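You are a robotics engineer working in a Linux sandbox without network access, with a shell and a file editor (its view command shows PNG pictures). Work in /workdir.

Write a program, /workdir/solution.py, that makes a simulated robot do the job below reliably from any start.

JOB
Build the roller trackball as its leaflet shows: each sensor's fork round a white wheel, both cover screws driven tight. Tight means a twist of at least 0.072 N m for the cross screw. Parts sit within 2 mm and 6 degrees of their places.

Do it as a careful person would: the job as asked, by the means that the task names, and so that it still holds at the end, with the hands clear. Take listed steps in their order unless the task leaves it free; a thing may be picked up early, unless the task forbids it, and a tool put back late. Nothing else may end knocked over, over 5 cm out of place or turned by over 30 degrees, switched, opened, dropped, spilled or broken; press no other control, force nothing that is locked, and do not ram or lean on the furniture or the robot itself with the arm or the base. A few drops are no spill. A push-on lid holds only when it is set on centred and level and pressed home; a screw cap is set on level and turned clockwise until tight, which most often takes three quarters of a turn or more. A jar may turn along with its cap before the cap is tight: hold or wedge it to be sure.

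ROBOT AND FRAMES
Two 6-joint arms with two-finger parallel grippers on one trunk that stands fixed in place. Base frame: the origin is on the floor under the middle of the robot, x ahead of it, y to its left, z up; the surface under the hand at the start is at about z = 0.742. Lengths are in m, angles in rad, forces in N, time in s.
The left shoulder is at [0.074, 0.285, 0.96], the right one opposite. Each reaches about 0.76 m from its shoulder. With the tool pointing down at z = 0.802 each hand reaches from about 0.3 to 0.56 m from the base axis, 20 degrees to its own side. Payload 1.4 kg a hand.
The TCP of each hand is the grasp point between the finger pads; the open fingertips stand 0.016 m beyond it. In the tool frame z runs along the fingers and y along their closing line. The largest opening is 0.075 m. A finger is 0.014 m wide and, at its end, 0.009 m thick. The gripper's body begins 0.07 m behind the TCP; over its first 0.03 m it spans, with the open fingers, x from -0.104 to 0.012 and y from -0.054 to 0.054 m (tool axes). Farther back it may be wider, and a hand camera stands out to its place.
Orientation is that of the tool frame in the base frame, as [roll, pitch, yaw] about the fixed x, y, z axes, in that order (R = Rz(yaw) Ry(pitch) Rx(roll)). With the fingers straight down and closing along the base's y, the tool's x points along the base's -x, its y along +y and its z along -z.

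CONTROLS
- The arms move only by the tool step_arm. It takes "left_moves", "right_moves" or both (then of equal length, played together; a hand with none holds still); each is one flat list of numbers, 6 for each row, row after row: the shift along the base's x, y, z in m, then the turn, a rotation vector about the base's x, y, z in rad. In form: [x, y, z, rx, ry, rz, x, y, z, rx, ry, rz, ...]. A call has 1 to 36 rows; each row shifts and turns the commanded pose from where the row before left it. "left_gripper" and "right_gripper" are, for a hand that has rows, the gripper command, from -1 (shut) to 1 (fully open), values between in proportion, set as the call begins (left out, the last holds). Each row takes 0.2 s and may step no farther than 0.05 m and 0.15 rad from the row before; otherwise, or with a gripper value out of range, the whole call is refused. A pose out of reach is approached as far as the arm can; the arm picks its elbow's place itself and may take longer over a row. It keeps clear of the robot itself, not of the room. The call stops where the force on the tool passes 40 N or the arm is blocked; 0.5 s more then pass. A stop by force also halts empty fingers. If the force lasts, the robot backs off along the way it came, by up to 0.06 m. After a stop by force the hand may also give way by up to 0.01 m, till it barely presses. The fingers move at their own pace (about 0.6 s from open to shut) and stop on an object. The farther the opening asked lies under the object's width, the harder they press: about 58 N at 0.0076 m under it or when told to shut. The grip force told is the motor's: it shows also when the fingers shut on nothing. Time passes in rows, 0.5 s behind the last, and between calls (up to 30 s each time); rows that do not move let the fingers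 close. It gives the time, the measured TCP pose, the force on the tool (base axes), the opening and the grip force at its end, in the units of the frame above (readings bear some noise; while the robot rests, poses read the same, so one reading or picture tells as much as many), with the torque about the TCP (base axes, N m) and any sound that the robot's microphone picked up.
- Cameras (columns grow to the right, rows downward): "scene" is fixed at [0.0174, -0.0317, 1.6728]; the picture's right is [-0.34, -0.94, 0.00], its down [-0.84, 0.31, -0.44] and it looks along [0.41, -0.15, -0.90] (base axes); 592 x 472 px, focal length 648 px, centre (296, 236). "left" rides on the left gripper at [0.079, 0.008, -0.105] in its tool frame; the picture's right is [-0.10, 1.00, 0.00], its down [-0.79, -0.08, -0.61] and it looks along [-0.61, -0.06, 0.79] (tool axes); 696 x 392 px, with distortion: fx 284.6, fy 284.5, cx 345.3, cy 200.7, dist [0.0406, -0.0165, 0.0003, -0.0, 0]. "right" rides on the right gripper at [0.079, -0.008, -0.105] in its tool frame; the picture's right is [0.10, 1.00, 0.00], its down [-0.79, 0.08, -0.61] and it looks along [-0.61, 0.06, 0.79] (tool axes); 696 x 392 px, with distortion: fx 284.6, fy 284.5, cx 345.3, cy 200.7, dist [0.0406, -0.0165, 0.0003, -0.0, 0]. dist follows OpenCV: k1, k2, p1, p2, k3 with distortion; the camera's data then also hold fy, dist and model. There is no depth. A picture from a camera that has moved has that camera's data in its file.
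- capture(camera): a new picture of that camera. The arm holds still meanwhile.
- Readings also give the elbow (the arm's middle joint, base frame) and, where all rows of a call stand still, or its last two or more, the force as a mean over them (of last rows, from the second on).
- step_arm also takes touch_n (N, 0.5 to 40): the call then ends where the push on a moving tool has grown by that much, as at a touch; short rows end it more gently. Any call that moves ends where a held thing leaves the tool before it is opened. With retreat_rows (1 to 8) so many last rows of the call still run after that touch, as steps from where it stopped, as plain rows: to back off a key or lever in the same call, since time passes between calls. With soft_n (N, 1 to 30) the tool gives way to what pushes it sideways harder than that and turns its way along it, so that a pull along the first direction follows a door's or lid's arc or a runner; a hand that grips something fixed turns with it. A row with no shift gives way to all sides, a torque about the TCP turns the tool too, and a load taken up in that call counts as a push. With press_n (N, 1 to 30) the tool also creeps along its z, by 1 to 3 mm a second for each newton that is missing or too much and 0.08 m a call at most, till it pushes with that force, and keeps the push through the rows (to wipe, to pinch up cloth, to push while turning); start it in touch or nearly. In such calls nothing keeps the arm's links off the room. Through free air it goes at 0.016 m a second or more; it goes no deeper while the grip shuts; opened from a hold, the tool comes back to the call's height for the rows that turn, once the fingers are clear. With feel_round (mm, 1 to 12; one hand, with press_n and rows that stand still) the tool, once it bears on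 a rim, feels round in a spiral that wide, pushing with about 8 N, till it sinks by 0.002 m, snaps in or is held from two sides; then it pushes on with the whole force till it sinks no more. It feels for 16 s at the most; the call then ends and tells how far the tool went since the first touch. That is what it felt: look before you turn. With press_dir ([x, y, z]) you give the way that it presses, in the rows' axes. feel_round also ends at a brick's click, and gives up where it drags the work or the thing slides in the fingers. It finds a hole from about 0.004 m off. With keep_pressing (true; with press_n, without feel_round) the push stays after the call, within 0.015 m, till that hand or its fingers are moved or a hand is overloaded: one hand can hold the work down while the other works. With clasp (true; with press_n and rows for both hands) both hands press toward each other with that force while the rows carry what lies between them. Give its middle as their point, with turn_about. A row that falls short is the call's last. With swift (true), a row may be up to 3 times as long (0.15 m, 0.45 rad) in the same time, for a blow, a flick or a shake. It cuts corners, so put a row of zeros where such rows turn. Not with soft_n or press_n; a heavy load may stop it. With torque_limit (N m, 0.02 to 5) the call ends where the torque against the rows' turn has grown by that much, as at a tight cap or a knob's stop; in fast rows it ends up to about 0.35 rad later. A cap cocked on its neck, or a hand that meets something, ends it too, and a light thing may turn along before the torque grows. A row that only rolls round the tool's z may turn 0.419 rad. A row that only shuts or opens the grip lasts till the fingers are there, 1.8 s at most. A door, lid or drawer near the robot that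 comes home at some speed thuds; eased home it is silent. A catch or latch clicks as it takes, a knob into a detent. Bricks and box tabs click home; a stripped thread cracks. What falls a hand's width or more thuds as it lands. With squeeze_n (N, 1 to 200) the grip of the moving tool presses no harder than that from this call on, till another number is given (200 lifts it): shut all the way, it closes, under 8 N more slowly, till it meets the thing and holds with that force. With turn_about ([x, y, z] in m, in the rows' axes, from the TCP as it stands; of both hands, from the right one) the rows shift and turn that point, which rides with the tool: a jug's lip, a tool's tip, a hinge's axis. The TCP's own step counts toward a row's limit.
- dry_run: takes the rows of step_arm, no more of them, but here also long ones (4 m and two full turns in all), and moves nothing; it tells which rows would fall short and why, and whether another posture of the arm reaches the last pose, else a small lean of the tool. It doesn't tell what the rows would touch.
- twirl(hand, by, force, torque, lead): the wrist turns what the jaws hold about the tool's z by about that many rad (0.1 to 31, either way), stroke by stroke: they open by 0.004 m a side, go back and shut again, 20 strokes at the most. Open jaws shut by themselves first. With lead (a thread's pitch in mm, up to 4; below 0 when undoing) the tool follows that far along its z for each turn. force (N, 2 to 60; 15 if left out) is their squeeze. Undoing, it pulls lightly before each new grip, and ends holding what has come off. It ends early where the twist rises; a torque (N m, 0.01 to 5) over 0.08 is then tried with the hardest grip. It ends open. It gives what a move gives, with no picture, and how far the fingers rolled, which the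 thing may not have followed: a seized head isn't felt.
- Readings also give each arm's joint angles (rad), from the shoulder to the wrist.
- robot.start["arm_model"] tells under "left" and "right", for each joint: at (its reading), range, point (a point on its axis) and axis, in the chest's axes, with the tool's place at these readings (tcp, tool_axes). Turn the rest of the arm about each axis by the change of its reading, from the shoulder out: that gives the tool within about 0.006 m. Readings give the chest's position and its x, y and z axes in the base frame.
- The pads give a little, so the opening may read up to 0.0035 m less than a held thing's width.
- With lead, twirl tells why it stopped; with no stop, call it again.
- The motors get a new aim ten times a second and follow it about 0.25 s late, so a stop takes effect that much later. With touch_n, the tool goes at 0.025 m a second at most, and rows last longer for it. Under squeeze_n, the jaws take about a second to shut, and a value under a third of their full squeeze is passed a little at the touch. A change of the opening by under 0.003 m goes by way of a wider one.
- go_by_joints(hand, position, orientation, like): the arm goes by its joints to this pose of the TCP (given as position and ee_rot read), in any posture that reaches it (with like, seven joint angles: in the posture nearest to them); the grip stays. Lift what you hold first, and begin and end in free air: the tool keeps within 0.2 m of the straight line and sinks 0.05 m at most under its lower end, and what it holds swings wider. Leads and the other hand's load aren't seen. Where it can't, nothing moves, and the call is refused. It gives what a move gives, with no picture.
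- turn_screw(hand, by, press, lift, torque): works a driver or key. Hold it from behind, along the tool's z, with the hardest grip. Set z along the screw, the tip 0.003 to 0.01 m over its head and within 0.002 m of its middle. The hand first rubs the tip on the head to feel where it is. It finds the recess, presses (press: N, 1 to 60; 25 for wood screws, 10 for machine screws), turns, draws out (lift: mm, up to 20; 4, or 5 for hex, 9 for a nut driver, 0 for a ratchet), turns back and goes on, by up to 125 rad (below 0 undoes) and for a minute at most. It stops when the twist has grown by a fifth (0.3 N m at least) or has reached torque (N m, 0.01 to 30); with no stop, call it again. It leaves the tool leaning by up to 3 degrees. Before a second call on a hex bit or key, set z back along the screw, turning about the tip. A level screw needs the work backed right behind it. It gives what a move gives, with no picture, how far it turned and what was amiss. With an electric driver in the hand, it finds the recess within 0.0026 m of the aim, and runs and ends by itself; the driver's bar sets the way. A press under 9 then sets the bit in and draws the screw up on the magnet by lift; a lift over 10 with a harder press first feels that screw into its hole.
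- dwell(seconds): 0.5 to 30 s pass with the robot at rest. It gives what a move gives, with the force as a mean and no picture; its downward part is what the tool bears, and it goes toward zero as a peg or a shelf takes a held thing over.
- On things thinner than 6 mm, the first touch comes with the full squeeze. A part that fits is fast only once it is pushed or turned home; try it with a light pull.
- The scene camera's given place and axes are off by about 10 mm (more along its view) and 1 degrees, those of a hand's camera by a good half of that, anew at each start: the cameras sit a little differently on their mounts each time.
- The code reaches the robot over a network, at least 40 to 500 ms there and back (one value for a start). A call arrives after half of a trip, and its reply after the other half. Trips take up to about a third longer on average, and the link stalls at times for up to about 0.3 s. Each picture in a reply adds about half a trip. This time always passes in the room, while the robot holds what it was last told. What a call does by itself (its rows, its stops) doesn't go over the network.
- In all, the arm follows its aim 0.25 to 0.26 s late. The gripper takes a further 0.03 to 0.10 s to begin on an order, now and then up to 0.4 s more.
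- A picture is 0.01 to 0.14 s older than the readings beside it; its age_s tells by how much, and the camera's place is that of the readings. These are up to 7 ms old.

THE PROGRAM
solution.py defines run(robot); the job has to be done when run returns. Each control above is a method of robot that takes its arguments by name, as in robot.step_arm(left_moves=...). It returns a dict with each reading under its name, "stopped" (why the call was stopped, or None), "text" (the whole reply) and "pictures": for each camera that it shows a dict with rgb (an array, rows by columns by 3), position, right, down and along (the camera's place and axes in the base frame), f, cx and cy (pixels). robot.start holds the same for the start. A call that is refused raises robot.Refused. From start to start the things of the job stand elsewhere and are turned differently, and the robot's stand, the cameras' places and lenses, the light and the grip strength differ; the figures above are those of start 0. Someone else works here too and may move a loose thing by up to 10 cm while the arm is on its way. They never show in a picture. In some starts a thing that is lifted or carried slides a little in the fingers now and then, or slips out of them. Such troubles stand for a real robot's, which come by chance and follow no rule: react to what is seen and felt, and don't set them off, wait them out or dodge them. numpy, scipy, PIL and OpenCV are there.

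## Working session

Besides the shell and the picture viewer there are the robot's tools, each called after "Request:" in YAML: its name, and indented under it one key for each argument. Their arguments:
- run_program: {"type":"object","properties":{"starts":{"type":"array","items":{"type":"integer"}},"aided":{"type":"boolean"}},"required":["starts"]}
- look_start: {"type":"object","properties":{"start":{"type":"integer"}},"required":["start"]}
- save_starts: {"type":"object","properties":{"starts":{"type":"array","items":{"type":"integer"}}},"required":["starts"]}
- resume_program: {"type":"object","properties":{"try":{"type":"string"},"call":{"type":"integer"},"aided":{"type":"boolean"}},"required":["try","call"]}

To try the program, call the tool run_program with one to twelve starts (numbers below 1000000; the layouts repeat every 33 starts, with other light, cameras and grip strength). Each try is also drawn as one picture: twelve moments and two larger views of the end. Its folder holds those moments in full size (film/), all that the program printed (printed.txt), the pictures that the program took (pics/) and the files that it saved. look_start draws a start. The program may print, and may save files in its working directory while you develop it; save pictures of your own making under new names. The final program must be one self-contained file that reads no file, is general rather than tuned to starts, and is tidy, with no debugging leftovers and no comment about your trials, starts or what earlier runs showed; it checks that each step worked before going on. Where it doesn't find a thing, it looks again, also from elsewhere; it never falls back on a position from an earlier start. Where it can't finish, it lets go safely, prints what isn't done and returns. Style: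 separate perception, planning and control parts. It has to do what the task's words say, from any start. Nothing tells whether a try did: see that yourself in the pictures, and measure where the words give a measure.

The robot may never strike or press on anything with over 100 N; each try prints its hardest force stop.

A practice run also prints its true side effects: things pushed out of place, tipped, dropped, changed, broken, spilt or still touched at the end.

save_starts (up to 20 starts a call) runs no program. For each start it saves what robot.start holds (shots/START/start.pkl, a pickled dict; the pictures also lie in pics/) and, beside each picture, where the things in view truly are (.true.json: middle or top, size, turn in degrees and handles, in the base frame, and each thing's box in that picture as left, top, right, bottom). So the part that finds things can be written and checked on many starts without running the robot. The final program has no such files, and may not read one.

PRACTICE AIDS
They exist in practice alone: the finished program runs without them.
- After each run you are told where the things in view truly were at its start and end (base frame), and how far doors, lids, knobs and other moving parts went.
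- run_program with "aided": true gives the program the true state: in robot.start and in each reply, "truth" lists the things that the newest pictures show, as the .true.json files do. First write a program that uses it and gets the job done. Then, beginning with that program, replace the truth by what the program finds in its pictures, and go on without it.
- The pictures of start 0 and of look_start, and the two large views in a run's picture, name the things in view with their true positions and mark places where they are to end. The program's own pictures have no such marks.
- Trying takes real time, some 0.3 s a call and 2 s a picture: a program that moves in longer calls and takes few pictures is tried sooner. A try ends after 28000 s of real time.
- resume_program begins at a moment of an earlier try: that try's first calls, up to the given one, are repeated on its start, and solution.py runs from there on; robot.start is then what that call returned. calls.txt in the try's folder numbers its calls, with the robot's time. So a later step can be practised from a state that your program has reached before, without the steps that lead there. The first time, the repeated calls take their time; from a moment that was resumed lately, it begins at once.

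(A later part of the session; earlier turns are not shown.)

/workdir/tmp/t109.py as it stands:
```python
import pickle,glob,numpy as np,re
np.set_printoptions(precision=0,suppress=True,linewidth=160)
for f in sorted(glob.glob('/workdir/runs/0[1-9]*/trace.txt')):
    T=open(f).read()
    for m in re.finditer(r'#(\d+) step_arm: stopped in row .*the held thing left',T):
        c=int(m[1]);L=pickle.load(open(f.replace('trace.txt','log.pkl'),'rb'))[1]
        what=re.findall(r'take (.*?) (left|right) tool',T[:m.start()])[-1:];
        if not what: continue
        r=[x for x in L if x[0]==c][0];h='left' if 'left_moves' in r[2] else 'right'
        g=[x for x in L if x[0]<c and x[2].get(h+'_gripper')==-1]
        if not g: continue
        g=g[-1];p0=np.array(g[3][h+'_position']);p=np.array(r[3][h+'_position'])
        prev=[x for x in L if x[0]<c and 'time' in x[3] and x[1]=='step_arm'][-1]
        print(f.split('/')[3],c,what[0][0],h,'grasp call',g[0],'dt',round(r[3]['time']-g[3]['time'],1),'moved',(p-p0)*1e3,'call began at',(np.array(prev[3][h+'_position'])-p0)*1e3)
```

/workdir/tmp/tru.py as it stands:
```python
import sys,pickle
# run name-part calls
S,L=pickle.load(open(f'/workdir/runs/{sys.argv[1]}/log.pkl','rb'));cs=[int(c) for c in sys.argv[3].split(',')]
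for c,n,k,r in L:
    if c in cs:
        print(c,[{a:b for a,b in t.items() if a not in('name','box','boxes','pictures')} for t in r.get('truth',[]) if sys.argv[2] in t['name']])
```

```bash
cd /workdir && sed -i "s/^    T=open(f).read()$/    T=open(f).read()\n    if not os.path.exists(f.replace('trace.txt','log.pkl')): continue/; s/^import pickle/import os,pickle/" tmp/t109.py && python tmp/t109.py; for r in 040_start10 040_start8; do grep -B6 -m1 "left the tool" runs/$r/trace.txt | cut -c1-130; done
```

```text
015_start0 35 housing right grasp call 34 dt 4.1 moved [ 0. -0. 50.] call began at [0. 0. 0.]
023_start0 44 housing right grasp call 36 dt 19.2 moved [ 3. -6. 51.] call began at [ 1. -4. 26.]
036_start0 37 housing right grasp call 36 dt 3.2 moved [-3.  2. 53.] call began at [0. 0. 0.]
043_start121 53 housing right grasp call 52 dt 3.0 moved [ 0.  1. 38.] call began at [0. 0. 0.]
043_start123 166 sensor 1 right grasp call 163 dt 4.7 moved [-1. -1. 35.] call began at [-1. -1. 35.]
046_start160 412 screwdriver left grasp call 408 dt 6.5 moved [ 60. -32.  82.] call began at [-1.  0. 34.]
  #32 r move1 err [0.2 -0.2 0.1 -0.0 -0.1 -0.1] at [360.6 -91.3 768.2]
  #33 r move1 err [-0.1 0.1 -0.0 0.0 0.0 -0.0] at [360.3 -91.2 768.2]
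  #34 r move1 err [0.1 -0.1 0.0 -0.0 0.0 0.1] at [360.5 -91.3 768.2]
  #35 jaws 0 -> 5.7 59.9N
  #36 r move7 err [1.1 0.8 14.0 0.6 -0.4 -0.1] at [361.7 -90.5 802.2]
  #37 held housing 0.08 n107 | 0.11 n152
#38 step_arm: stopped in row 1 (right hand): the held thing left the tool; the commanded pose is now the measured one {'time': 99.
  #209 obs cover ok 0.71 n429 [0.0 0.0 0.0 0.0 0.0 -0.0]
  #210 r move1 err [-0.9 0.2 -0.1 -0.1 0.2 0.1] at [ 298.5 -274.1  781.7]
  #211 r move1 err [0.1 0.4 0.1 0.0 -0.0 -0.0] at [ 299.4 -273.9  781.6]
  #212 jaws 0 -> 56.5 55.4N
  #213 r move9 err [2.0 0.1 2.6 0.1 -0.3 0.0] at [ 301.3 -273.8  819.3]
  #214 held cover 0.62 n362 | 0.61 n358 -> [0.2 -0.0 0.0 -0.0 0.1 -0.2]
#215 step_arm: stopped in row 12 (right hand): the held thing left the tool; the commanded pose is now the measured one {'time': 5
```

```bash
cd /workdir && sed -n '505,625p' runs/047_start167/trace.txt | grep -v -E 'obs (screwdriver|rest) |move1 ' | sed 's/  */ /g' | cut -c1-130 | head -90; python tmp/tru.py 047_start167 cover 351,353,359,360,364,365,400,414,415,420 | cut -c1-120
```

```text
 #342 r move9 push err [0.2 -0.3 0.4 0.0 -0.1 0.0] at [348.4 -98.6 786. ]
 #343 r move2 push err [0.1 0.2 0.8 0.0 -0.1 -0.1] at [348.5 -98.4 785.9]
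 release ball at [0.4 0.0 37.5 0.5 -0.4 -15.2]
 #344 jaws 0.0624 -> 62.3 0.0N
 #345 r move9 err [-0.4 -0.6 1.9 0.2 -0.2 0.1] at [348.1 -99. 822.9]
 #346 obs cover ok 0.76 n377 [-0.3 0.8 -0.1 0.1 -0.0 -0.0]
 #346 obs housing ok 0.71 n579 [0.1 0.1 -0.0 -0.0 0.0 -0.0]
 #347 obs cover ok 0.85 n365 [-0.4 0.0 0.1 -0.0 0.0 0.0]
 #347 obs housing ok 0.65 n749 [-0.0 -0.1 -0.0 0.0 -0.0 0.0]
 seats ball: 1.15 n39 | 1.13 n39 | 1.15 n40 | 1.36 n49
== 6 put the cover on (call 347, t 681, real 1484)
 take cover right tool z [-0.0, -0.0, -1.0] x [-0.15, -0.99, 0.0]
 #349 l move19 err [-0.5 -0.5 -1.0 -0.2 0.4 0.2] at [249.5 419.5 979. ]
 #352 r move39 err [-0.1 0.2 0.2 -0.3 -0.1 0.5] at [ 377.2 -240.8 816.7]
 #353 obs cover ok 0.71 n439 [0.7 -0.6 -0.2 -0.3 -0.2 0.0]
 #354 r move9 err [-1.2 0.1 -0.6 -0.3 0.4 -0.1] at [ 376. -241.2 781. ]
 #355 obs cover ok 0.68 n408 [-0.3 -0.3 -0.3 -0.1 -0.1 0.0]
 #357 jaws 0 -> 56.9 58.3N
 #358 r move9 err [-0.4 0.1 1.9 -0.1 0.3 0.0] at [ 377.4 -242.1 818.4]
 #359 held cover 0.60 n346 | 0.60 n345 -> [0.6 0.1 -0.2 -0.3 -0.0 0.0]
 #361 r move20 err [-1.2 -0.1 2.6 0.2 0.3 -0.1] at [ 347.4 -101.4 861.5]
 #363 l move21 err [-1.1 1.4 -0.6 0.3 0.0 -0.1] at [264.6 24.3 814.9]
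 #364 obs housing FAIL 0.35 n94 [0.9 -0.8 1.0 -0.0 -0.0 0.1]
 #365 obs housing FAIL 0.19 n166 [-2.1 -2.5 0.1 0.2 -0.1 -0.4]
!! #365 put the cover on: the housing is not where it was expected
 in close > fit_all > fit_one_of > run > enter > align > watch_housing
 #367 l move21 err [0.5 0.5 0.6 0.1 -0.3 0.2] at [250.5 420.5 980.6]
 #369 r move13 err [-3.4 0.6 1.7 0.3 0.5 0.2] at [ 253.6 -324.6 968.8]
 #372 r move6 err [0.7 0.4 0.5 -0.1 -0.1 0.2] at [ 338.3 -323.9 970.3]
 #375 r move6 err [1.9 -0.2 1.3 0.1 -0.5 0.0] at [ 419.1 -323.5 974.3]
 #378 r move11 err [0.2 0.7 1.2 0.3 -0.5 -0.1] at [ 418.2 -107.7 973.9]
 #381 r move6 err [-1.2 -0.7 1.0 0.2 0.2 -0.0] at [ 337.3 -109.6 960.9]
 #384 r move6 err [-1.9 -1.0 0.8 -0.3 0.5 -0.3] at [ 256.2 -110.4 968.1]
 #387 r move15 err [-0.6 -0.5 -0.0 -0.2 0.4 -0.1] at [ 259.4 -340.5 980. ]
 #389 l move16 err [-0.5 -0.4 -0.2 -0.3 0.0 0.3] at [259.3 136. 969.1]
 #392 l move6 err [0.5 -0.3 0.9 -0.0 -0.3 -0.1] at [340.8 135.6 962.6]
 #395 l move6 err [0.8 -0.0 -1.4 0.1 -0.0 0.2] at [420.7 135.7 973.2]
 #370 obs housing ok 0.58 n1014 [1.5 -0.3 -2.0 -0.1 -0.3 0.1]
 #373 obs housing ok 0.67 n708 [1.2 0.3 -1.0 0.0 -0.2 0.1]
 #376 obs housing FAIL 0.00 n0 [0.0 -0.0 0.0 0.0 0.0 0.0]
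 #379 obs housing FAIL 0.00 n0 [-0.0 0.0 0.0 0.0 0.0 0.0]
 #382 obs housing FAIL 0.10 n134 [0.8 0.4 -0.2 0.0 -0.0 -0.2]
 #385 obs housing FAIL 0.29 n504 [1.2 -1.0 -0.7 -0.2 -0.2 -0.0]
 #390 obs housing ok 0.83 n548 [-0.1 1.3 1.3 0.1 -0.1 0.1]
 #393 obs housing ok 0.63 n928 [2.5 1.9 1.6 0.2 -0.3 0.1]
 #396 obs housing ok 0.57 n832 [1.5 -0.0 1.5 0.1 -0.2 -0.1]
 take cover right tool z [-0.01, 0.0, -1.0] x [-1.0, 0.0, 0.01]
 #398 l move15 err [-0.8 -0.5 0.1 -0.1 -0.0 -0.1] at [249.2 419.5 980.1]
 #400 r move13 err [0.6 0.4 -0.4 0.1 0.1 -0.0] at [ 349. -100.7 858.5]
 #402 l move21 err [-1.3 1.2 -2.1 0.4 0.5 -0.3] at [266.1 24.7 810.4]
 #403 obs housing FAIL 0.37 n98 [0.5 -0.3 0.4 0.0 0.0 0.1]
 #404 obs housing ok 0.27 n238 [0.0 1.1 -0.7 0.1 0.0 -0.0]
 #403 held cover 0.61 n355 | 0.61 n353 -> [0.0 0.0 -0.1 -0.1 -0.1 -0.1]
 #404 obs cover FAIL 0.19 n115 [-0.9 2.8 2.7 -0.1 -0.2 -0.1]
 #404 SIDE cover FAIL in tool [-0.0 -0.0 0.0 0.0 0.0 0.0] vs housing [-0.0 -0.0 0.0 0.0 0.0 -0.0]
 #405 r move11 err [-0.0 -0.6 -0.3 -0.2 0.2 -0.1] at [ 349.8 -100.8 810.2]
 #406 obs housing ok 0.81 n108 [1.7 2.9 1.8 0.5 -0.2 0.2]
 #407 obs housing ok 0.65 n174 [-0.4 -0.0 0.1 -0.1 0.0 0.1]
 #406 held cover 0.66 n384 | 0.66 n385
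 #407 obs cover ok 0.69 n381 [0.3 -0.4 -3.1 0.1 -0.2 0.1]
 #407 SIDE cover ok in tool [-0.5 0.0 1.2 -0.2 0.2 -0.1] vs housing [0.4 -0.5 -2.8 0.2 -0.2 0.1]
 #410 r move10 push err [0.4 0.1 -0.6 0.1 -0.1 -0.0] at [ 348.5 -101.1 803.9]
 #411 r move2 push err [0.2 0.3 -0.1 0.0 -0.1 -0.0] at [ 348.7 -100.8 803.9]
 release cover at [-0.0 0.9 20.6 -0.1 -0.1 179.9]
 #412 jaws 0.0678 -> 67.8 0.0N
 #413 r move9 err [-0.3 0.4 -1.0 -0.1 0.0 0.1] at [ 348.1 -100.6 838. ]
 #414 obs housing ok 0.50 n120 [0.4 -1.4 -0.5 -0.2 -0.0 0.1]
 #415 obs housing ok 0.43 n158 [-0.6 -2.2 -0.6 -0.1 0.1 0.2]
 seats cover: 0.38 n225 | 0.79 n386 | 0.24 n152 | 0.66 n319
!! #415 put the cover on: the cover is not where it was expected
 in close > fit_all > fit_one_of > run > check_seats
 #417 l move21 err [0.8 0.4 1.0 -0.1 -0.2 -0.0] at [250.8 420.4 981. ]
 #419 r move6 err [0.3 -0.3 0.6 0.1 -0.2 0.1] at [356.7 -94.6 821.7]
 #420 obs housing FAIL 0.03 n31 [0.1 -3.4 -0.9 -0.6 -0.0 0.0]
 #420 identify [347.5 -99.5 762. ] cover x1 0.89 - e0.74 [347.0 -100.3 761.6 0.7 0.3 117.6] | 0.89 - e0.74 [347.0 -100.4 761.6 0.7
 #420 obs cover ok 0.74 n351 [-0.0 -0.0 0.0 -0.0 0.0 -0.0]
 #422 r move20 err [0.7 0.2 -0.6 -0.3 -0.5 0.3] at [336.2 -78.4 826.6]
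 #423 obs housing FAIL 0.00 n0 [0.0 0.0 0.0 0.0 0.0 0.0]
 #423 obs cover ok 0.73 n306 [1.1 -1.1 1.5 -0.1 -0.3 0.2]
 #423 identify [ 347.3 -100.4 786.9] cover x2 0.80 - e0.74 [349.7 -99.7 762.5 0.6 -0.0 117.5] | 0.80 - e0.73 [349.7 -99.7 762.5 0.
 #423 obs cover ok 0.74 n305 [-0.0 0.0 0.0 0.0 -0.0 0.0]
 take cover right tool z [-0.01, 0.0, -1.0] x [-0.89, -0.46, 0.0]
 #425 r move20 err [-0.7 -0.9 -0.3 -0.1 0.2 0.3] at [ 348.4 -101.2 837.4]
 #426 obs housing FAIL 0.38 n71 [0.8 2.1 0.5 0.3 -0.1 -0.1]
 #426 obs cover ok 0.72 n387 [-0.5 0.1 0.8 -0.1 0.1 0.0]
 #427 r move9 err [0.5 0.3 -0.5 -0.1 0.0 -0.2] at [ 349.5 -100.3 802.2]
 #428 obs housing FAIL 0.18 n25 [-0.1 2.5 0.8 0.4 0.0 -0.0]
 #428 obs cover ok 0.69 n348 [-0.3 -0.1 -0.0 0.0 0.0 -0.1]
 #430 jaws 0 -> 56.7 58.3N
 #431 r move9 err [-0.5 -0.1 2.0 0.0 -0.1 0.0] at [ 348.6 -100.6 839.5]
351 [{'centre': [0.37, -0.238, 0.757], 'size': [0.112, 0.112, 0.031], 'yaw': 172.0, 'tilt': 0, 'foot_top_z': [0.742, 0.7
353 [{'centre': [0.37, -0.238, 0.757], 'size': [0.112, 0.112, 0.031], 'yaw': 172.0, 'tilt': 0, 'foot_top_z': [0.742, 0.7
359 [{'centre': [0.37, -0.238, 0.794], 'size': [0.112, 0.112, 0.031], 'yaw': 172.0, 'tilt': 1, 'foot_top_z': [0.778, 0.8
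360 [{'centre': [0.37, -0.238, 0.794], 'size': [0.112, 0.112, 0.031], 'yaw': 172.0, 'tilt': 0, 'foot_top_z': [0.778, 0.8
364 [{'centre': [0.34, -0.098, 0.838], 'size': [0.112, 0.112, 0.031], 'yaw': 118.0, 'tilt': 1, 'foot_top_z': [0.821, 0.8
365 [{'centre': [0.341, -0.098, 0.838], 'size': [0.112, 0.112, 0.031], 'yaw': 118.0, 'tilt': 1, 'foot_top_z': [0.821, 0.
400 [{'centre': [0.341, -0.1, 0.835], 'size': [0.112, 0.112, 0.031], 'yaw': 117.0, 'tilt': 0, 'foot_top_z': [0.819, 0.85
414 [{'centre': [0.341, -0.099, 0.779], 'size': [0.112, 0.112, 0.031], 'yaw': 118.0, 'tilt': 0, 'foot_top_z': [0.764, 0.
415 [{'centre': [0.341, -0.099, 0.779], 'size': [0.112, 0.112, 0.031], 'yaw': 118.0, 'tilt': 0, 'foot_top_z': [0.764, 0.
420 [{'centre': [0.341, -0.099, 0.779], 'size': [0.112, 0.112, 0.031], 'yaw': 118.0, 'tilt': 0, 'foot_top_z': [0.764, 0.
```

```bash
cd /workdir; wc -l src/*.py; cat src/j_handle.py
```

```text
   216 src/a_geometry.py
   144 src/b_shapes.py
    86 src/c_chain.py
   184 src/d_match.py
   273 src/e_world.py
   196 src/f_search.py
   226 src/g_survey.py
   407 src/h_plan.py
   225 src/i_arm.py
   442 src/j_handle.py
   259 src/k_job.py
  2658 total
def spiral(attempt, spacing):
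    """Where to aim, beside the believed place, after some attempts that have missed."""
    return spacing * np.sqrt(attempt) * np.array([np.cos(2.4 * attempt), np.sin(2.4 * attempt), 0])


def is_seated(shape, frame, seat):
    """Whether a shape at a pose fills, near enough, the space that it does in its seat."""
    return cKDTree(apply(seat, shape.points)).query(apply(frame, shape.corners))[0].max() < 2.8 * MM


class Missing(Trouble):
    """A thing is not where it was believed to be."""

    def __init__(self, thing):
        super().__init__(f"the {thing.name} is not where it was expected")
        thing.lose()


class Handler:
    """The skills that the steps of the job are made of: looking, taking, fitting and laying down."""

    OUTLOOKS = dict(right=[(0.25, -0.34, 0.97, 0, -14), (0.33, -0.34, 0.97, 0, 0), (0.41, -0.34, 0.97, 0, 17),
                           (0.41, -0.13, 0.97, 0, 17), (0.33, -0.13, 0.96, 0, 0), (0.25, -0.13, 0.97, 0, -14)],
                    left=[(0.25, 0.12, 0.97, 0, -14), (0.33, 0.12, 0.96, 0, 0), (0.41, 0.12, 0.97, 0, 17)])
    PARKS = dict(left=tool_down(0.25, 0.42, 0.98, 20), right=tool_down(0.26, -0.34, 0.98))
    MEETING = flat(0.40, 0.07, 60 * DEG, 0.9) @ turn(y=25 * DEG) @ turn(x=-20 * DEG)
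    RUN_UPS = dict(left=0.06, right=0.1)
    OFFERED = np.array([4 * MM, 4 * MM, 4 * MM, 1 * DEG, 1.5 * DEG, 1.5 * DEG])
    IN_JAWS = np.array([0.6 * MM, 0.15 * MM, 0.6 * MM, 0.4 * DEG, 0.6 * DEG, 0.4 * DEG])
    SLIPPED = np.array([3 * MM, 0.3 * MM, 3 * MM, 1 * DEG, 5 * DEG, 1 * DEG])
    COCKED = np.array([0.6 * MM, 0.3 * MM, 0.6 * MM, 10 * DEG, 4 * DEG, 0.4 * DEG])
    IN_SEAT = np.array([1.2 * MM, 1.2 * MM, 1.0 * MM, 1.5 * DEG, 1.5 * DEG, 2 * DEG])

    def __init__(self, robot):
        self.robot, self.world = robot, World(robot.start)
        self.things = self.world.things
        self.survey = Survey(self.world)
        self.planner = Planner(self.world, self.survey)
        self.arms = {name: Arm(robot, self.world, name) for name in HANDS}
        self.surveys = 0

    def allowed(self, *moves):
        """Whether the robot, which keeps clear of itself, would let some arms follow their paths one after the other."""
        rows = [(arm, row) for arm, path in moves for row in arm.outline(path, 24 // len(moves))]
        plan = {arm.name + "_moves": np.concatenate([row * (mover is arm) for mover, row in rows]).tolist() for arm, _ in moves}
        return "fall short" not in self.robot.dry_run(**plan)["text"]

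    def travel(self, arm, goal, opening=None, drop=0.0):
        """Takes a hand to a pose by a clear way, provided that it could drop by some height from there."""
        joints = arm.chain.solve(goal)
        descent = list(arm.chain.solve(np.array([shift(z=-share * drop) @ goal for share in (0.5, 1)]))) if drop else []
        for stations in self.planner.ways(arm.hand, joints):
            path = arm.course(stations)
            if self.allowed((arm, path + descent)):
                return arm.follow(path, opening=None if arm.held() else opening)
        self.planner.barred.append((arm.hand, joints))
        raise Barred(f"no clear way for the {arm.name} hand")

    def regain(self, arm):
        """After a trouble: notes whether the hand has lost its load, and brings it into free air."""
        thing = arm.held()
        if thing and arm.hand.opening < 0.55 * thing.grip.width:
            thing.lose()
        if arm.adrift or arm.hand.where()[2, 3] < TABLE + 0.07:
            arm.follow(arm.course([self.planner.lifted(arm.hand, arm.hand.joints(), 0.05)]))
        if arm.adrift:
            arm.resync()

    def park(self, arm):
        if np.linalg.norm(gap_between(arm.hand.where(), self.PARKS[arm.name])[:3]) > 0.04:
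            self.travel(arm, self.PARKS[arm.name], 0.075)

    def use(self, hand):
        """The arm of a hand, once the other arm is out of its way."""
        self.park(self.arms[self.world.other(hand).name])
        return self.arms[hand.name]

    def look_around(self):
        """Surveys the table with both hand cameras, from other places each time."""
        views, (aside, swivel) = [], [(0, 0), (0.04, 20), (0.02, -20)][self.surveys % 3]
        self.surveys += 1
        for name, outlooks in self.OUTLOOKS.items():
            arm = self.use(self.world.hands[name])
            for x, y, z, yaw, pitch in outlooks:
                goal = arm.chain.tool_at(arm.hand.true_of(arm.chain.solve(tool_down(x, y + aside, z, yaw + swivel, pitch))))
                with contextlib.suppress(Barred):
                    self.travel(arm, goal, 0.075)
                    views.append(arm.view())
        self.survey.take_in(views)

    def look(self, arm, wanted=None):
        """Takes a picture and learns from the large things that it shows, and last from a wanted thing on the table."""
        view = arm.view()
        self.world.age(view)
        for thing in self.survey.landmarks():
            if thing is not wanted and not thing.lost and view.shows(apply(thing.where(), thing.shape.points)).mean() > 0.45:
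                self.world.observe(view, thing, least=0.53)
        if wanted:
            self.world.observe(view, wanted, least=0.4, plenty=120)
        return view

    def vantages(self, place, skipped=0):
        """Brings an empty hand to one good pose after another for a close look at a place, and gives its arm each time."""
        for hand, tool in itertools.islice(self.planner.vantages(place), skipped, 8):
            if not self.arms[hand.name].held():
                try:
                    self.travel(self.use(hand), tool, 0.075)
                except Barred:
                    continue
                yield self.arms[hand.name]

    def examine(self, thing, place, hints=()):
        """Looks at a place from up to three sides, until it is clear whether a lost part lies there, and how."""
        views = []
        for arm in self.vantages(place, max(self.surveys - 1, 0) % 2):
            views.append(self.look(arm))
            if not self.survey.recognise(views[-2:], thing, place, hints) or len(views) > 2:
                break
            place = place if thing.lost else apply(thing.where(), thing.shape.corners).mean(0)
        if thing.shape is COVER and not thing.lost:
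            self.survey.find_holes(thing, views)

    def locate(self, arm, thing, insist=True):
        """Looks at a thing that lies on the table or on another thing; a glinting screw is placed by what bears it."""
        view = self.look(arm, thing.root())
        if thing.root() not in view.seen and insist:
            raise Missing(thing.root())
        if thing.shape is SENSOR and thing.carrier is None and insist:
            scores = [likeness(view, view.tints, SENSOR, inverse(view.camera()) @ thing.where() @ turn(z=yaw * DEG), 5)[0] for yaw in (0, 90, 180, 270)]
            if scores[0] < max(0.35, max(scores) - 0.12):
                raise Missing(thing)
        if thing.carrier and thing.shape is not SCREW and not self.world.inspect(view, thing, self.IN_SEAT) and insist:
            raise Missing(thing)

    def check_held(self, view, thing, fresh=False):
        """Measures how a thing sits in the jaws, and returns whether it shows; once that is known, only a clear slip counts."""
        pivot, believed = inverse(thing.frame) @ spot(0, 0, 11), inverse(view.camera()) @ thing.where()
        firm, loose = (adjoint(pivot) @ np.diag(spread ** 2) @ adjoint(pivot).T
                       for spread in (self.IN_JAWS, self.COCKED if thing.shape is SCREW else self.SLIPPED))
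        if thing.shape is SCREW:
            fit = max((self.world.match(view, thing, loose, believed @ pivot @ turn(x=sideways * DEG, y=forward * DEG) @ inverse(pivot))
                       for sideways in (0, -6, 6, -12, 12, -18, 18) for forward in (0, -10, 10)), key=lambda fit: fit.count)
        else:
            near = self.world.match(view, thing, firm)
            far = (self.world.match if near.share > 0.45 else self.world.search)(view, thing, loose)
            fit = far if far.count > 1.35 * near.count and far.share > (0.33 if thing.shape is DRIVER else 0.5) else near
        fit = fit if fit.share > 0.3 else Fit(believed)
        step = step_of(inverse(believed) @ fit.frame)
        if fresh or step @ fit.information @ step > 80:
            # A single camera tells poorly how far away a small thing is.
            depth = np.r_[unit(inverse(fit.frame)[:3, 3]) * 2 * MM, 0, 0, 0]
            thing.correct(step)
            self.world.enrol(thing, np.linalg.inv(np.linalg.inv(loose) + fit.information / 4) + np.outer(depth, depth))
        return fit.share > 0

    def take(self, hand, thing, grip, lift=Planner.HOVER):
        """Picks a thing up, and checks that it is in the hand."""
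        if thing.carrier is hand:
            return
        arm, carrier = self.use(hand), thing.carrier
        if carrier is None:
            self.world.loosen(thing, [1 * MM, 1 * MM, 0, 0, 0, 0.5 * DEG])
        self.travel(arm, shift(z=Planner.HOVER) @ thing.where() @ grip.frame, grip.opening, Planner.HOVER + 3 * MM)
        self.locate(arm, thing)
        arm.slide(shift(z=14 * MM) @ thing.where() @ grip.frame, thing.where() @ grip.frame)
        self.locate(arm, thing, insist=False)
        arrived = arm.trim(thing.where() @ grip.frame, np.array([0, 0, 11 * MM]), 20 * MM, 0.35 * MM if thing.shape is SCREW else 0.6 * MM)
        if not (arrived and arm.grasp(grip)):
            self.planner.barred += [] if arrived else [(hand, hand.joints())]
            arm.rise(Planner.HOVER)
            grip.cost += 2
            raise Missing(thing) if arrived or carrier is None else Trouble(f"something keeps the hand from the {thing.name}")
        if carrier:
            self.world.loosen(thing.root(), [1 * MM, 1 * MM, 0, 0, 0, 0.5 * DEG])
        start = hand.where()
        thing.hold(hand, grip, thing.where())
        self.world.enrol(thing, self.IN_JAWS)
        arm.slide(shift(z=8 * MM) @ start, shift(z=lift) @ start)
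        if thing.shape is not SCREW and not grip.play and not self.check_held(arm.view(), thing, fresh=True):
            arm.slide(shift(z=6 * MM) @ start, start, pace=3 * MM)
            self.release(arm, thing, carrier)
            grip.cost += 4
            raise Trouble(f"the {thing.name} did not sit in the hand as expected")

    def release(self, arm, thing, carrier):
        """Opens the jaws and lifts the hand off a thing."""
        arm.set_jaws(thing.grip.opening)
        if carrier is None:
            thing.frame, thing.carrier = levelled(thing.where(), resting_of(thing)), None
            self.world.set_down(thing, 2 * MM)
        else:
            thing.hand_over(carrier)
        arm.slide(shift(z=14 * MM) @ arm.hand.where(), shift(z=Planner.HOVER) @ arm.hand.where())

    def lay_down(self, thing, place, lift=Planner.HOVER):
        """Sets a held thing down on the table, and looks where it has come to lie."""
        arm = self.use(thing.carrier)
        self.travel(arm, shift(z=lift) @ place @ inverse(thing.frame), drop=lift + 3 * MM)
        view = self.look(arm)
        if not thing.grip.play:
            self.check_held(view, thing)
        goal = place @ inverse(thing.frame)
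        arm.slide(shift(z=4 * MM) @ goal)
        arm.slide(shift(z=-1 * MM) @ goal, pace=1.5 * MM, push=1.0)
        self.release(arm, thing, None)
        if thing.grip.play and thing.shape in RESTINGS:
            self.examine(thing, apply(thing.where(), thing.shape.corners).mean(0))
        if thing.lost:
            raise Missing(thing)
        self.locate(arm, thing, insist=not thing.grip.play)

    def watchers(self, arm, tip, drop):
        """An arm that holds a thing over the housing, and the other arm if that can be brought to watch from the side."""
        helper = self.arms[self.world.other(arm.hand).name]
        descent = arm.line([shift(y=np.sign(helper.chain.base[1]) * 0.01, z=-drop - 0.012) @ arm.hand.where()], 0.02)
        for tool in itertools.islice(self.planner.side_views(arm.held(), tip, drop), 8):
            for stations in self.planner.ways(helper.hand, helper.chain.solve(tool))[:2]:
                path = helper.course(stations)
                if self.allowed((helper, path), (arm, descent)):
                    helper.follow(path, opening=0.075)
                    return [arm, helper]
        return [arm]

    def watch_housing(self, arms):
        """Pictures of the housing from some arms; one of them has to show it."""
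        housing = self.things["housing"]
        views = [self.look(arm, housing) for arm in arms]
        if not any(housing in view.seen for view in views):
            raise Missing(housing)
        return views

    def align(self, arms, fresh):
        """Measures where the thing that the first of some arms holds is over the housing."""
        thing, (own, *others) = arms[0].held(), self.watch_housing(arms)
        if fresh or thing.shape is not SCREW:
            self.check_held(own, thing, fresh)
        for view in others:
            self.world.cross_check(view, thing)

    def check_seats(self, arms, parts):
        """Looks whether some parts sit in their seats; one that does not seem to is taken as lost."""
        views = self.watch_housing(arms)
        for part in parts:
            looks = [(self.world.match(view, part, self.IN_SEAT / 2), self.world.match(view, part, self.IN_SEAT * 3), view) for view in views]
            near, far, view = max(looks, key=lambda look: look[1].count)
            seen, seated = apply(far.frame, part.shape.corners), apply(inverse(view.camera()) @ part.where(), part.shape.corners)
            aside = np.linalg.norm(np.cross(seen - seated, unit(seated)), axis=1).max()
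            if far.count > 1.35 * near.count and far.share > 0.5 and aside > 2.5 * MM:
                part.frame = inverse(part.carrier.where()) @ view.camera() @ far.frame
                raise Missing(part)
            if max(look[0].share for look in looks) < 0.33 and part.shape is not SCREW:
                raise Missing(part)

    def pass_over(self, thing, grip):
        """Hands a thing from one hand to the other in the air."""
        giver = self.use(thing.carrier)
        taker = self.arms[self.world.other(giver.hand).name]
        self.travel(giver, self.MEETING @ inverse(thing.frame))
        self.check_held(giver.view(), thing)
        offered = Thing(thing.name, thing.shape, thing.where())
        self.world.enrol(offered, self.OFFERED)

        def approach(distance):
            return offered.where() @ grip.frame @ shift(z=-distance)

        self.travel(taker, approach(self.RUN_UPS[taker.name]), grip.opening)
        for distance in (0.45 * self.RUN_UPS[taker.name], 0, None):
            view = taker.view()
            self.world.age(view)
            if not self.world.observe(view, offered, least=0.35) and distance is not None:
                taker.slide(approach(self.RUN_UPS[taker.name]))
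                raise Trouble(f"the {taker.name} hand does not see the {thing.name} where it is offered")
            if distance is not None:
                taker.slide(approach(distance + 8 * MM), approach(distance))
        taker.trim(approach(0), np.zeros(3), 60 * MM, 1 * MM)
        if not taker.grasp(grip):
            taker.slide(approach(self.RUN_UPS[taker.name]))
            raise Trouble(f"the jaws did not close on the {thing.name} as expected")
        giver.set_jaws(thing.grip.opening)
        thing.hold(taker.hand, grip, offered.where())
        giver.slide(giver.hand.where() @ shift(z=-self.RUN_UPS[giver.name]))
        self.park(giver)
        self.check_held(taker.view(), thing, fresh=True)


class Fitting:
    """Lowers a held part into its seat in the housing."""

    # For each kind of part: the heights over its seat at which it meets the rim and from which it comes.
    ENTRIES = {ENCODER: (3.2, 30), IDLER: (3.2, 30), SENSOR: (10.4, 35), BALL: (1.5, 45), COVER: (3.2, 55), SCREW: (10.8, 40)}

    def __init__(self, handler, part, seat):
        self.handler, self.part, self.seat, self.housing = handler, part, seat, handler.things["housing"]
        self.arm = handler.use(part.carrier)
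        self.rim, self.hover = np.array(self.ENTRIES[part.shape]) * MM

    def goal(self, height, aside=(0, 0, 0)):
        """The tool's pose with the part at a height over its seat, and aside of it in the seat's axes."""
        return shift(z=height) @ self.housing.where() @ self.seat @ pose(aside) @ inverse(self.part.frame)

    def tip(self):
        return apply(self.part.frame, [0, 0, self.part.shape.corners[:, 2].min()])

    def height(self):
        return (inverse(self.housing.where() @ self.seat) @ self.part.where())[2, 3]

    def run(self):
        handler, arm, part = self.handler, self.arm, self.part
        handler.travel(arm, self.goal(self.hover), drop=self.hover + 8 * MM - part.grip.short)
        arms = handler.watchers(arm, self.tip(), self.hover)
        for attempt in range(7):
            if self.enter(arms, spiral(attempt, 0.55 * MM)) and (part.grip.short or self.push_home()):
                handler.release(arm, part, self.housing)
                part.frame = part.seat = self.seat
                return handler.check_seats(arms, [part])
            arm.rise(self.hover - self.height())
        raise Trouble(f"the {part.name} does not go into its seat")

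    def enter(self, arms, aside):
        """Brings the part down past the rim of its seat; returns whether it went in."""
        arm, rim, depth = self.arm, self.rim, min(self.rim - self.part.grip.short + 0.5 * MM, 4.5 * MM)
        size = np.ptp(self.part.shape.corners, axis=0)[:2].max() / 2
        aside = aside + [0, -0.4 * MM * (self.part.shape is SENSOR), 0]
        self.handler.align(arms, fresh=True)
        arm.slide(self.goal(rim + 8 * MM), arm.poised(self.goal(rim, aside), 3.5 * MM))
        self.handler.align(arms, fresh=False)
        arm.trim(self.goal(rim, aside), self.tip(), size, 0.35 * MM, landing=True)
        arm.land(self.goal(rim, aside), self.tip(), depth, push=1.0 if depth > rim else 0.0)
        self.handler.world.loosen(self.housing, [0.7 * MM, 0.7 * MM, 0, 0, 0, 0.5 * DEG])
        return self.height() < max(rim - 0.45 * depth, 2.3 * MM)

    def push_home(self):
        """Presses the part down; a sensor leans on the back of its socket, to get past the low wall at the front."""
        arm = self.arm
        for lean in (2.5 * MM, 3.5 * MM, 4.5 * MM) if self.part.shape is SENSOR else (0,):
            if lean:
                arm.slide(self.goal(6.5 * MM + lean / 3, (0, lean, 0)), pace=2 * MM)
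            back = lean / 2 * (self.housing.where() @ self.seat)[:3, 1]
            arm.slide(pose(back - (self.height() + 1 * MM) * UP) @ arm.hand.where(), pace=2 * MM, push=4.0)
            if self.height() < max(0.25 * self.rim, 2 * MM):
                return True
        return False


class Screwing:
    """Drives one screw with the held screwdriver, half a turn at a stroke, until the wrist's roll lags behind its command."""

    RECESS, PITCH, PRESS = 2.8 * MM, 0.8 * MM, 7.0
    FREE_LAG, TIGHT_LAG = 0.024, 0.016
    SEATED = 48.1 * MM

    def __init__(self, handler, screw):
        self.handler, self.screw, self.driver = handler, screw, handler.things["screwdriver"]
        self.arm = handler.use(self.driver.carrier)
        self.misses, self.engaged, self.lags, self.stalls = 0, True, [], 0

    def tip(self):
        return apply(self.driver.frame, DRIVER_TIP)

    def offset(self):
        """Where the tip is, from the bottom of the screw's recess."""
        return apply(self.driver.where(), DRIVER_TIP) - self.screw.where()[:3, 3] + self.RECESS * UP

    def goal(self, height):
        """The tool's pose at the start of a stroke, with the tip at a height over the screw's head."""
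        place = self.screw.where()[:3, 3] + spiral(self.misses, 0.9 * MM) + height * UP
        return self.handler.planner.driving(self.arm.hand, self.tip(), place)

    def run(self):
        for _ in range(6):
            self.aim()
            tight = self.drive()
            self.arm.rise(0.02)
            if tight:
                return
        raise Trouble(f"the {self.screw.name} does not come tight")

    def aim(self):
        """Brings the tip over the screw's head, with both hand cameras."""
        arm, handler, self.misses = self.arm, self.handler, 0
        handler.travel(arm, self.goal(0.02), drop=0.035)
        arms = handler.watchers(arm, self.tip(), 0.02)
        handler.align(arms, fresh=True)
        arm.slide(arm.poised(self.goal(0), 4 * MM))
        handler.align(arms, fresh=False)
        handler.use(arm.hand)

    def drive(self):
        """Makes strokes for as long as the aim holds; returns whether the screw came tight."""
        for _ in range(24):
            self.arm.trim(self.goal(-0.5 * MM), self.tip(), 0.02, 0.6 * MM, landing=True)
            if self.stroke():
                return True
            self.go_back()
            held = self.driver.frame
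            self.handler.check_held(self.arm.view(), self.driver)
            if self.misses > 4 or np.linalg.norm(self.tip() - apply(held, DRIVER_TIP)) > 1 * MM:
                break
        return False

    def stroke(self):
        """Sets the bit in and turns it; returns whether the screw came tight."""
        arm, screw = self.arm, self.screw
        arm.send(arm.lead(arm.dip(self.goal(-self.RECESS - 0.5 * MM), self.tip()))[0])
        commands = arm.half_turn(self.tip(), self.PRESS, self.PITCH)
        arm.send(commands[:3])
        start, done, lag = self.offset(), 3, 0.0
        usual, early = max(np.median(self.lags[:24] or 0), self.FREE_LAG), screw.frame[2, 3] > self.SEATED + 2 * MM

        def on_head():
            offset = self.offset()
            return offset[2] > -2.2 * MM and np.linalg.norm(start[:2]) < 3.5 * MM and np.linalg.norm((offset - start)[:2]) < 8 * MM

        while done < len(commands) and lag < usual + self.TIGHT_LAG and on_head():
            rows = commands[done:done + (1 if lag > usual + self.TIGHT_LAG / 3 else 4 if early else 2)]
            arm.send([*rows, rows[-1]])
            done, lag = done + len(rows), rows[-1][5] - arm.hand.read[5]
            if len(rows) > 1 and early:
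                self.lags.append(lag)
        depth, self.engaged = self.offset()[2], on_head() and self.offset()[2] < 1.2 * MM
        if on_head():
            sunk = (depth - self.RECESS * (not self.engaged) - self.PITCH / 2) / 2
            screw.frame = shift(z=max(sunk, self.SEATED - 1.5 * MM - screw.frame[2, 3])) @ screw.frame
        self.misses += not self.engaged
        self.stalls = self.stalls + 1 if self.engaged and lag >= usual + self.TIGHT_LAG else 0
        arm.follow([arm.hand.joints()])
        return self.stalls > 2 * early

    def go_back(self):
        """Draws the bit out and turns it back."""
        arm = self.arm
        if self.engaged:
            arm.follow(arm.dip(self.goal(4 * MM), self.tip()))
        else:
            arm.rise(self.RECESS + 6 * MM - self.offset()[2])
        angle = arm.chain.solve(self.goal(0))[5] - arm.hand.joints()[5]
        path = list(arm.orbit(self.tip(), np.linspace(0, angle, int(abs(angle) / 0.14) + 2)))
        if not self.engaged:
            path += arm.line([arm.poised(self.goal(0), 4 * MM)], 6 * MM, arm.chain.tool_at(path[-1]))
        arm.follow(path)
```

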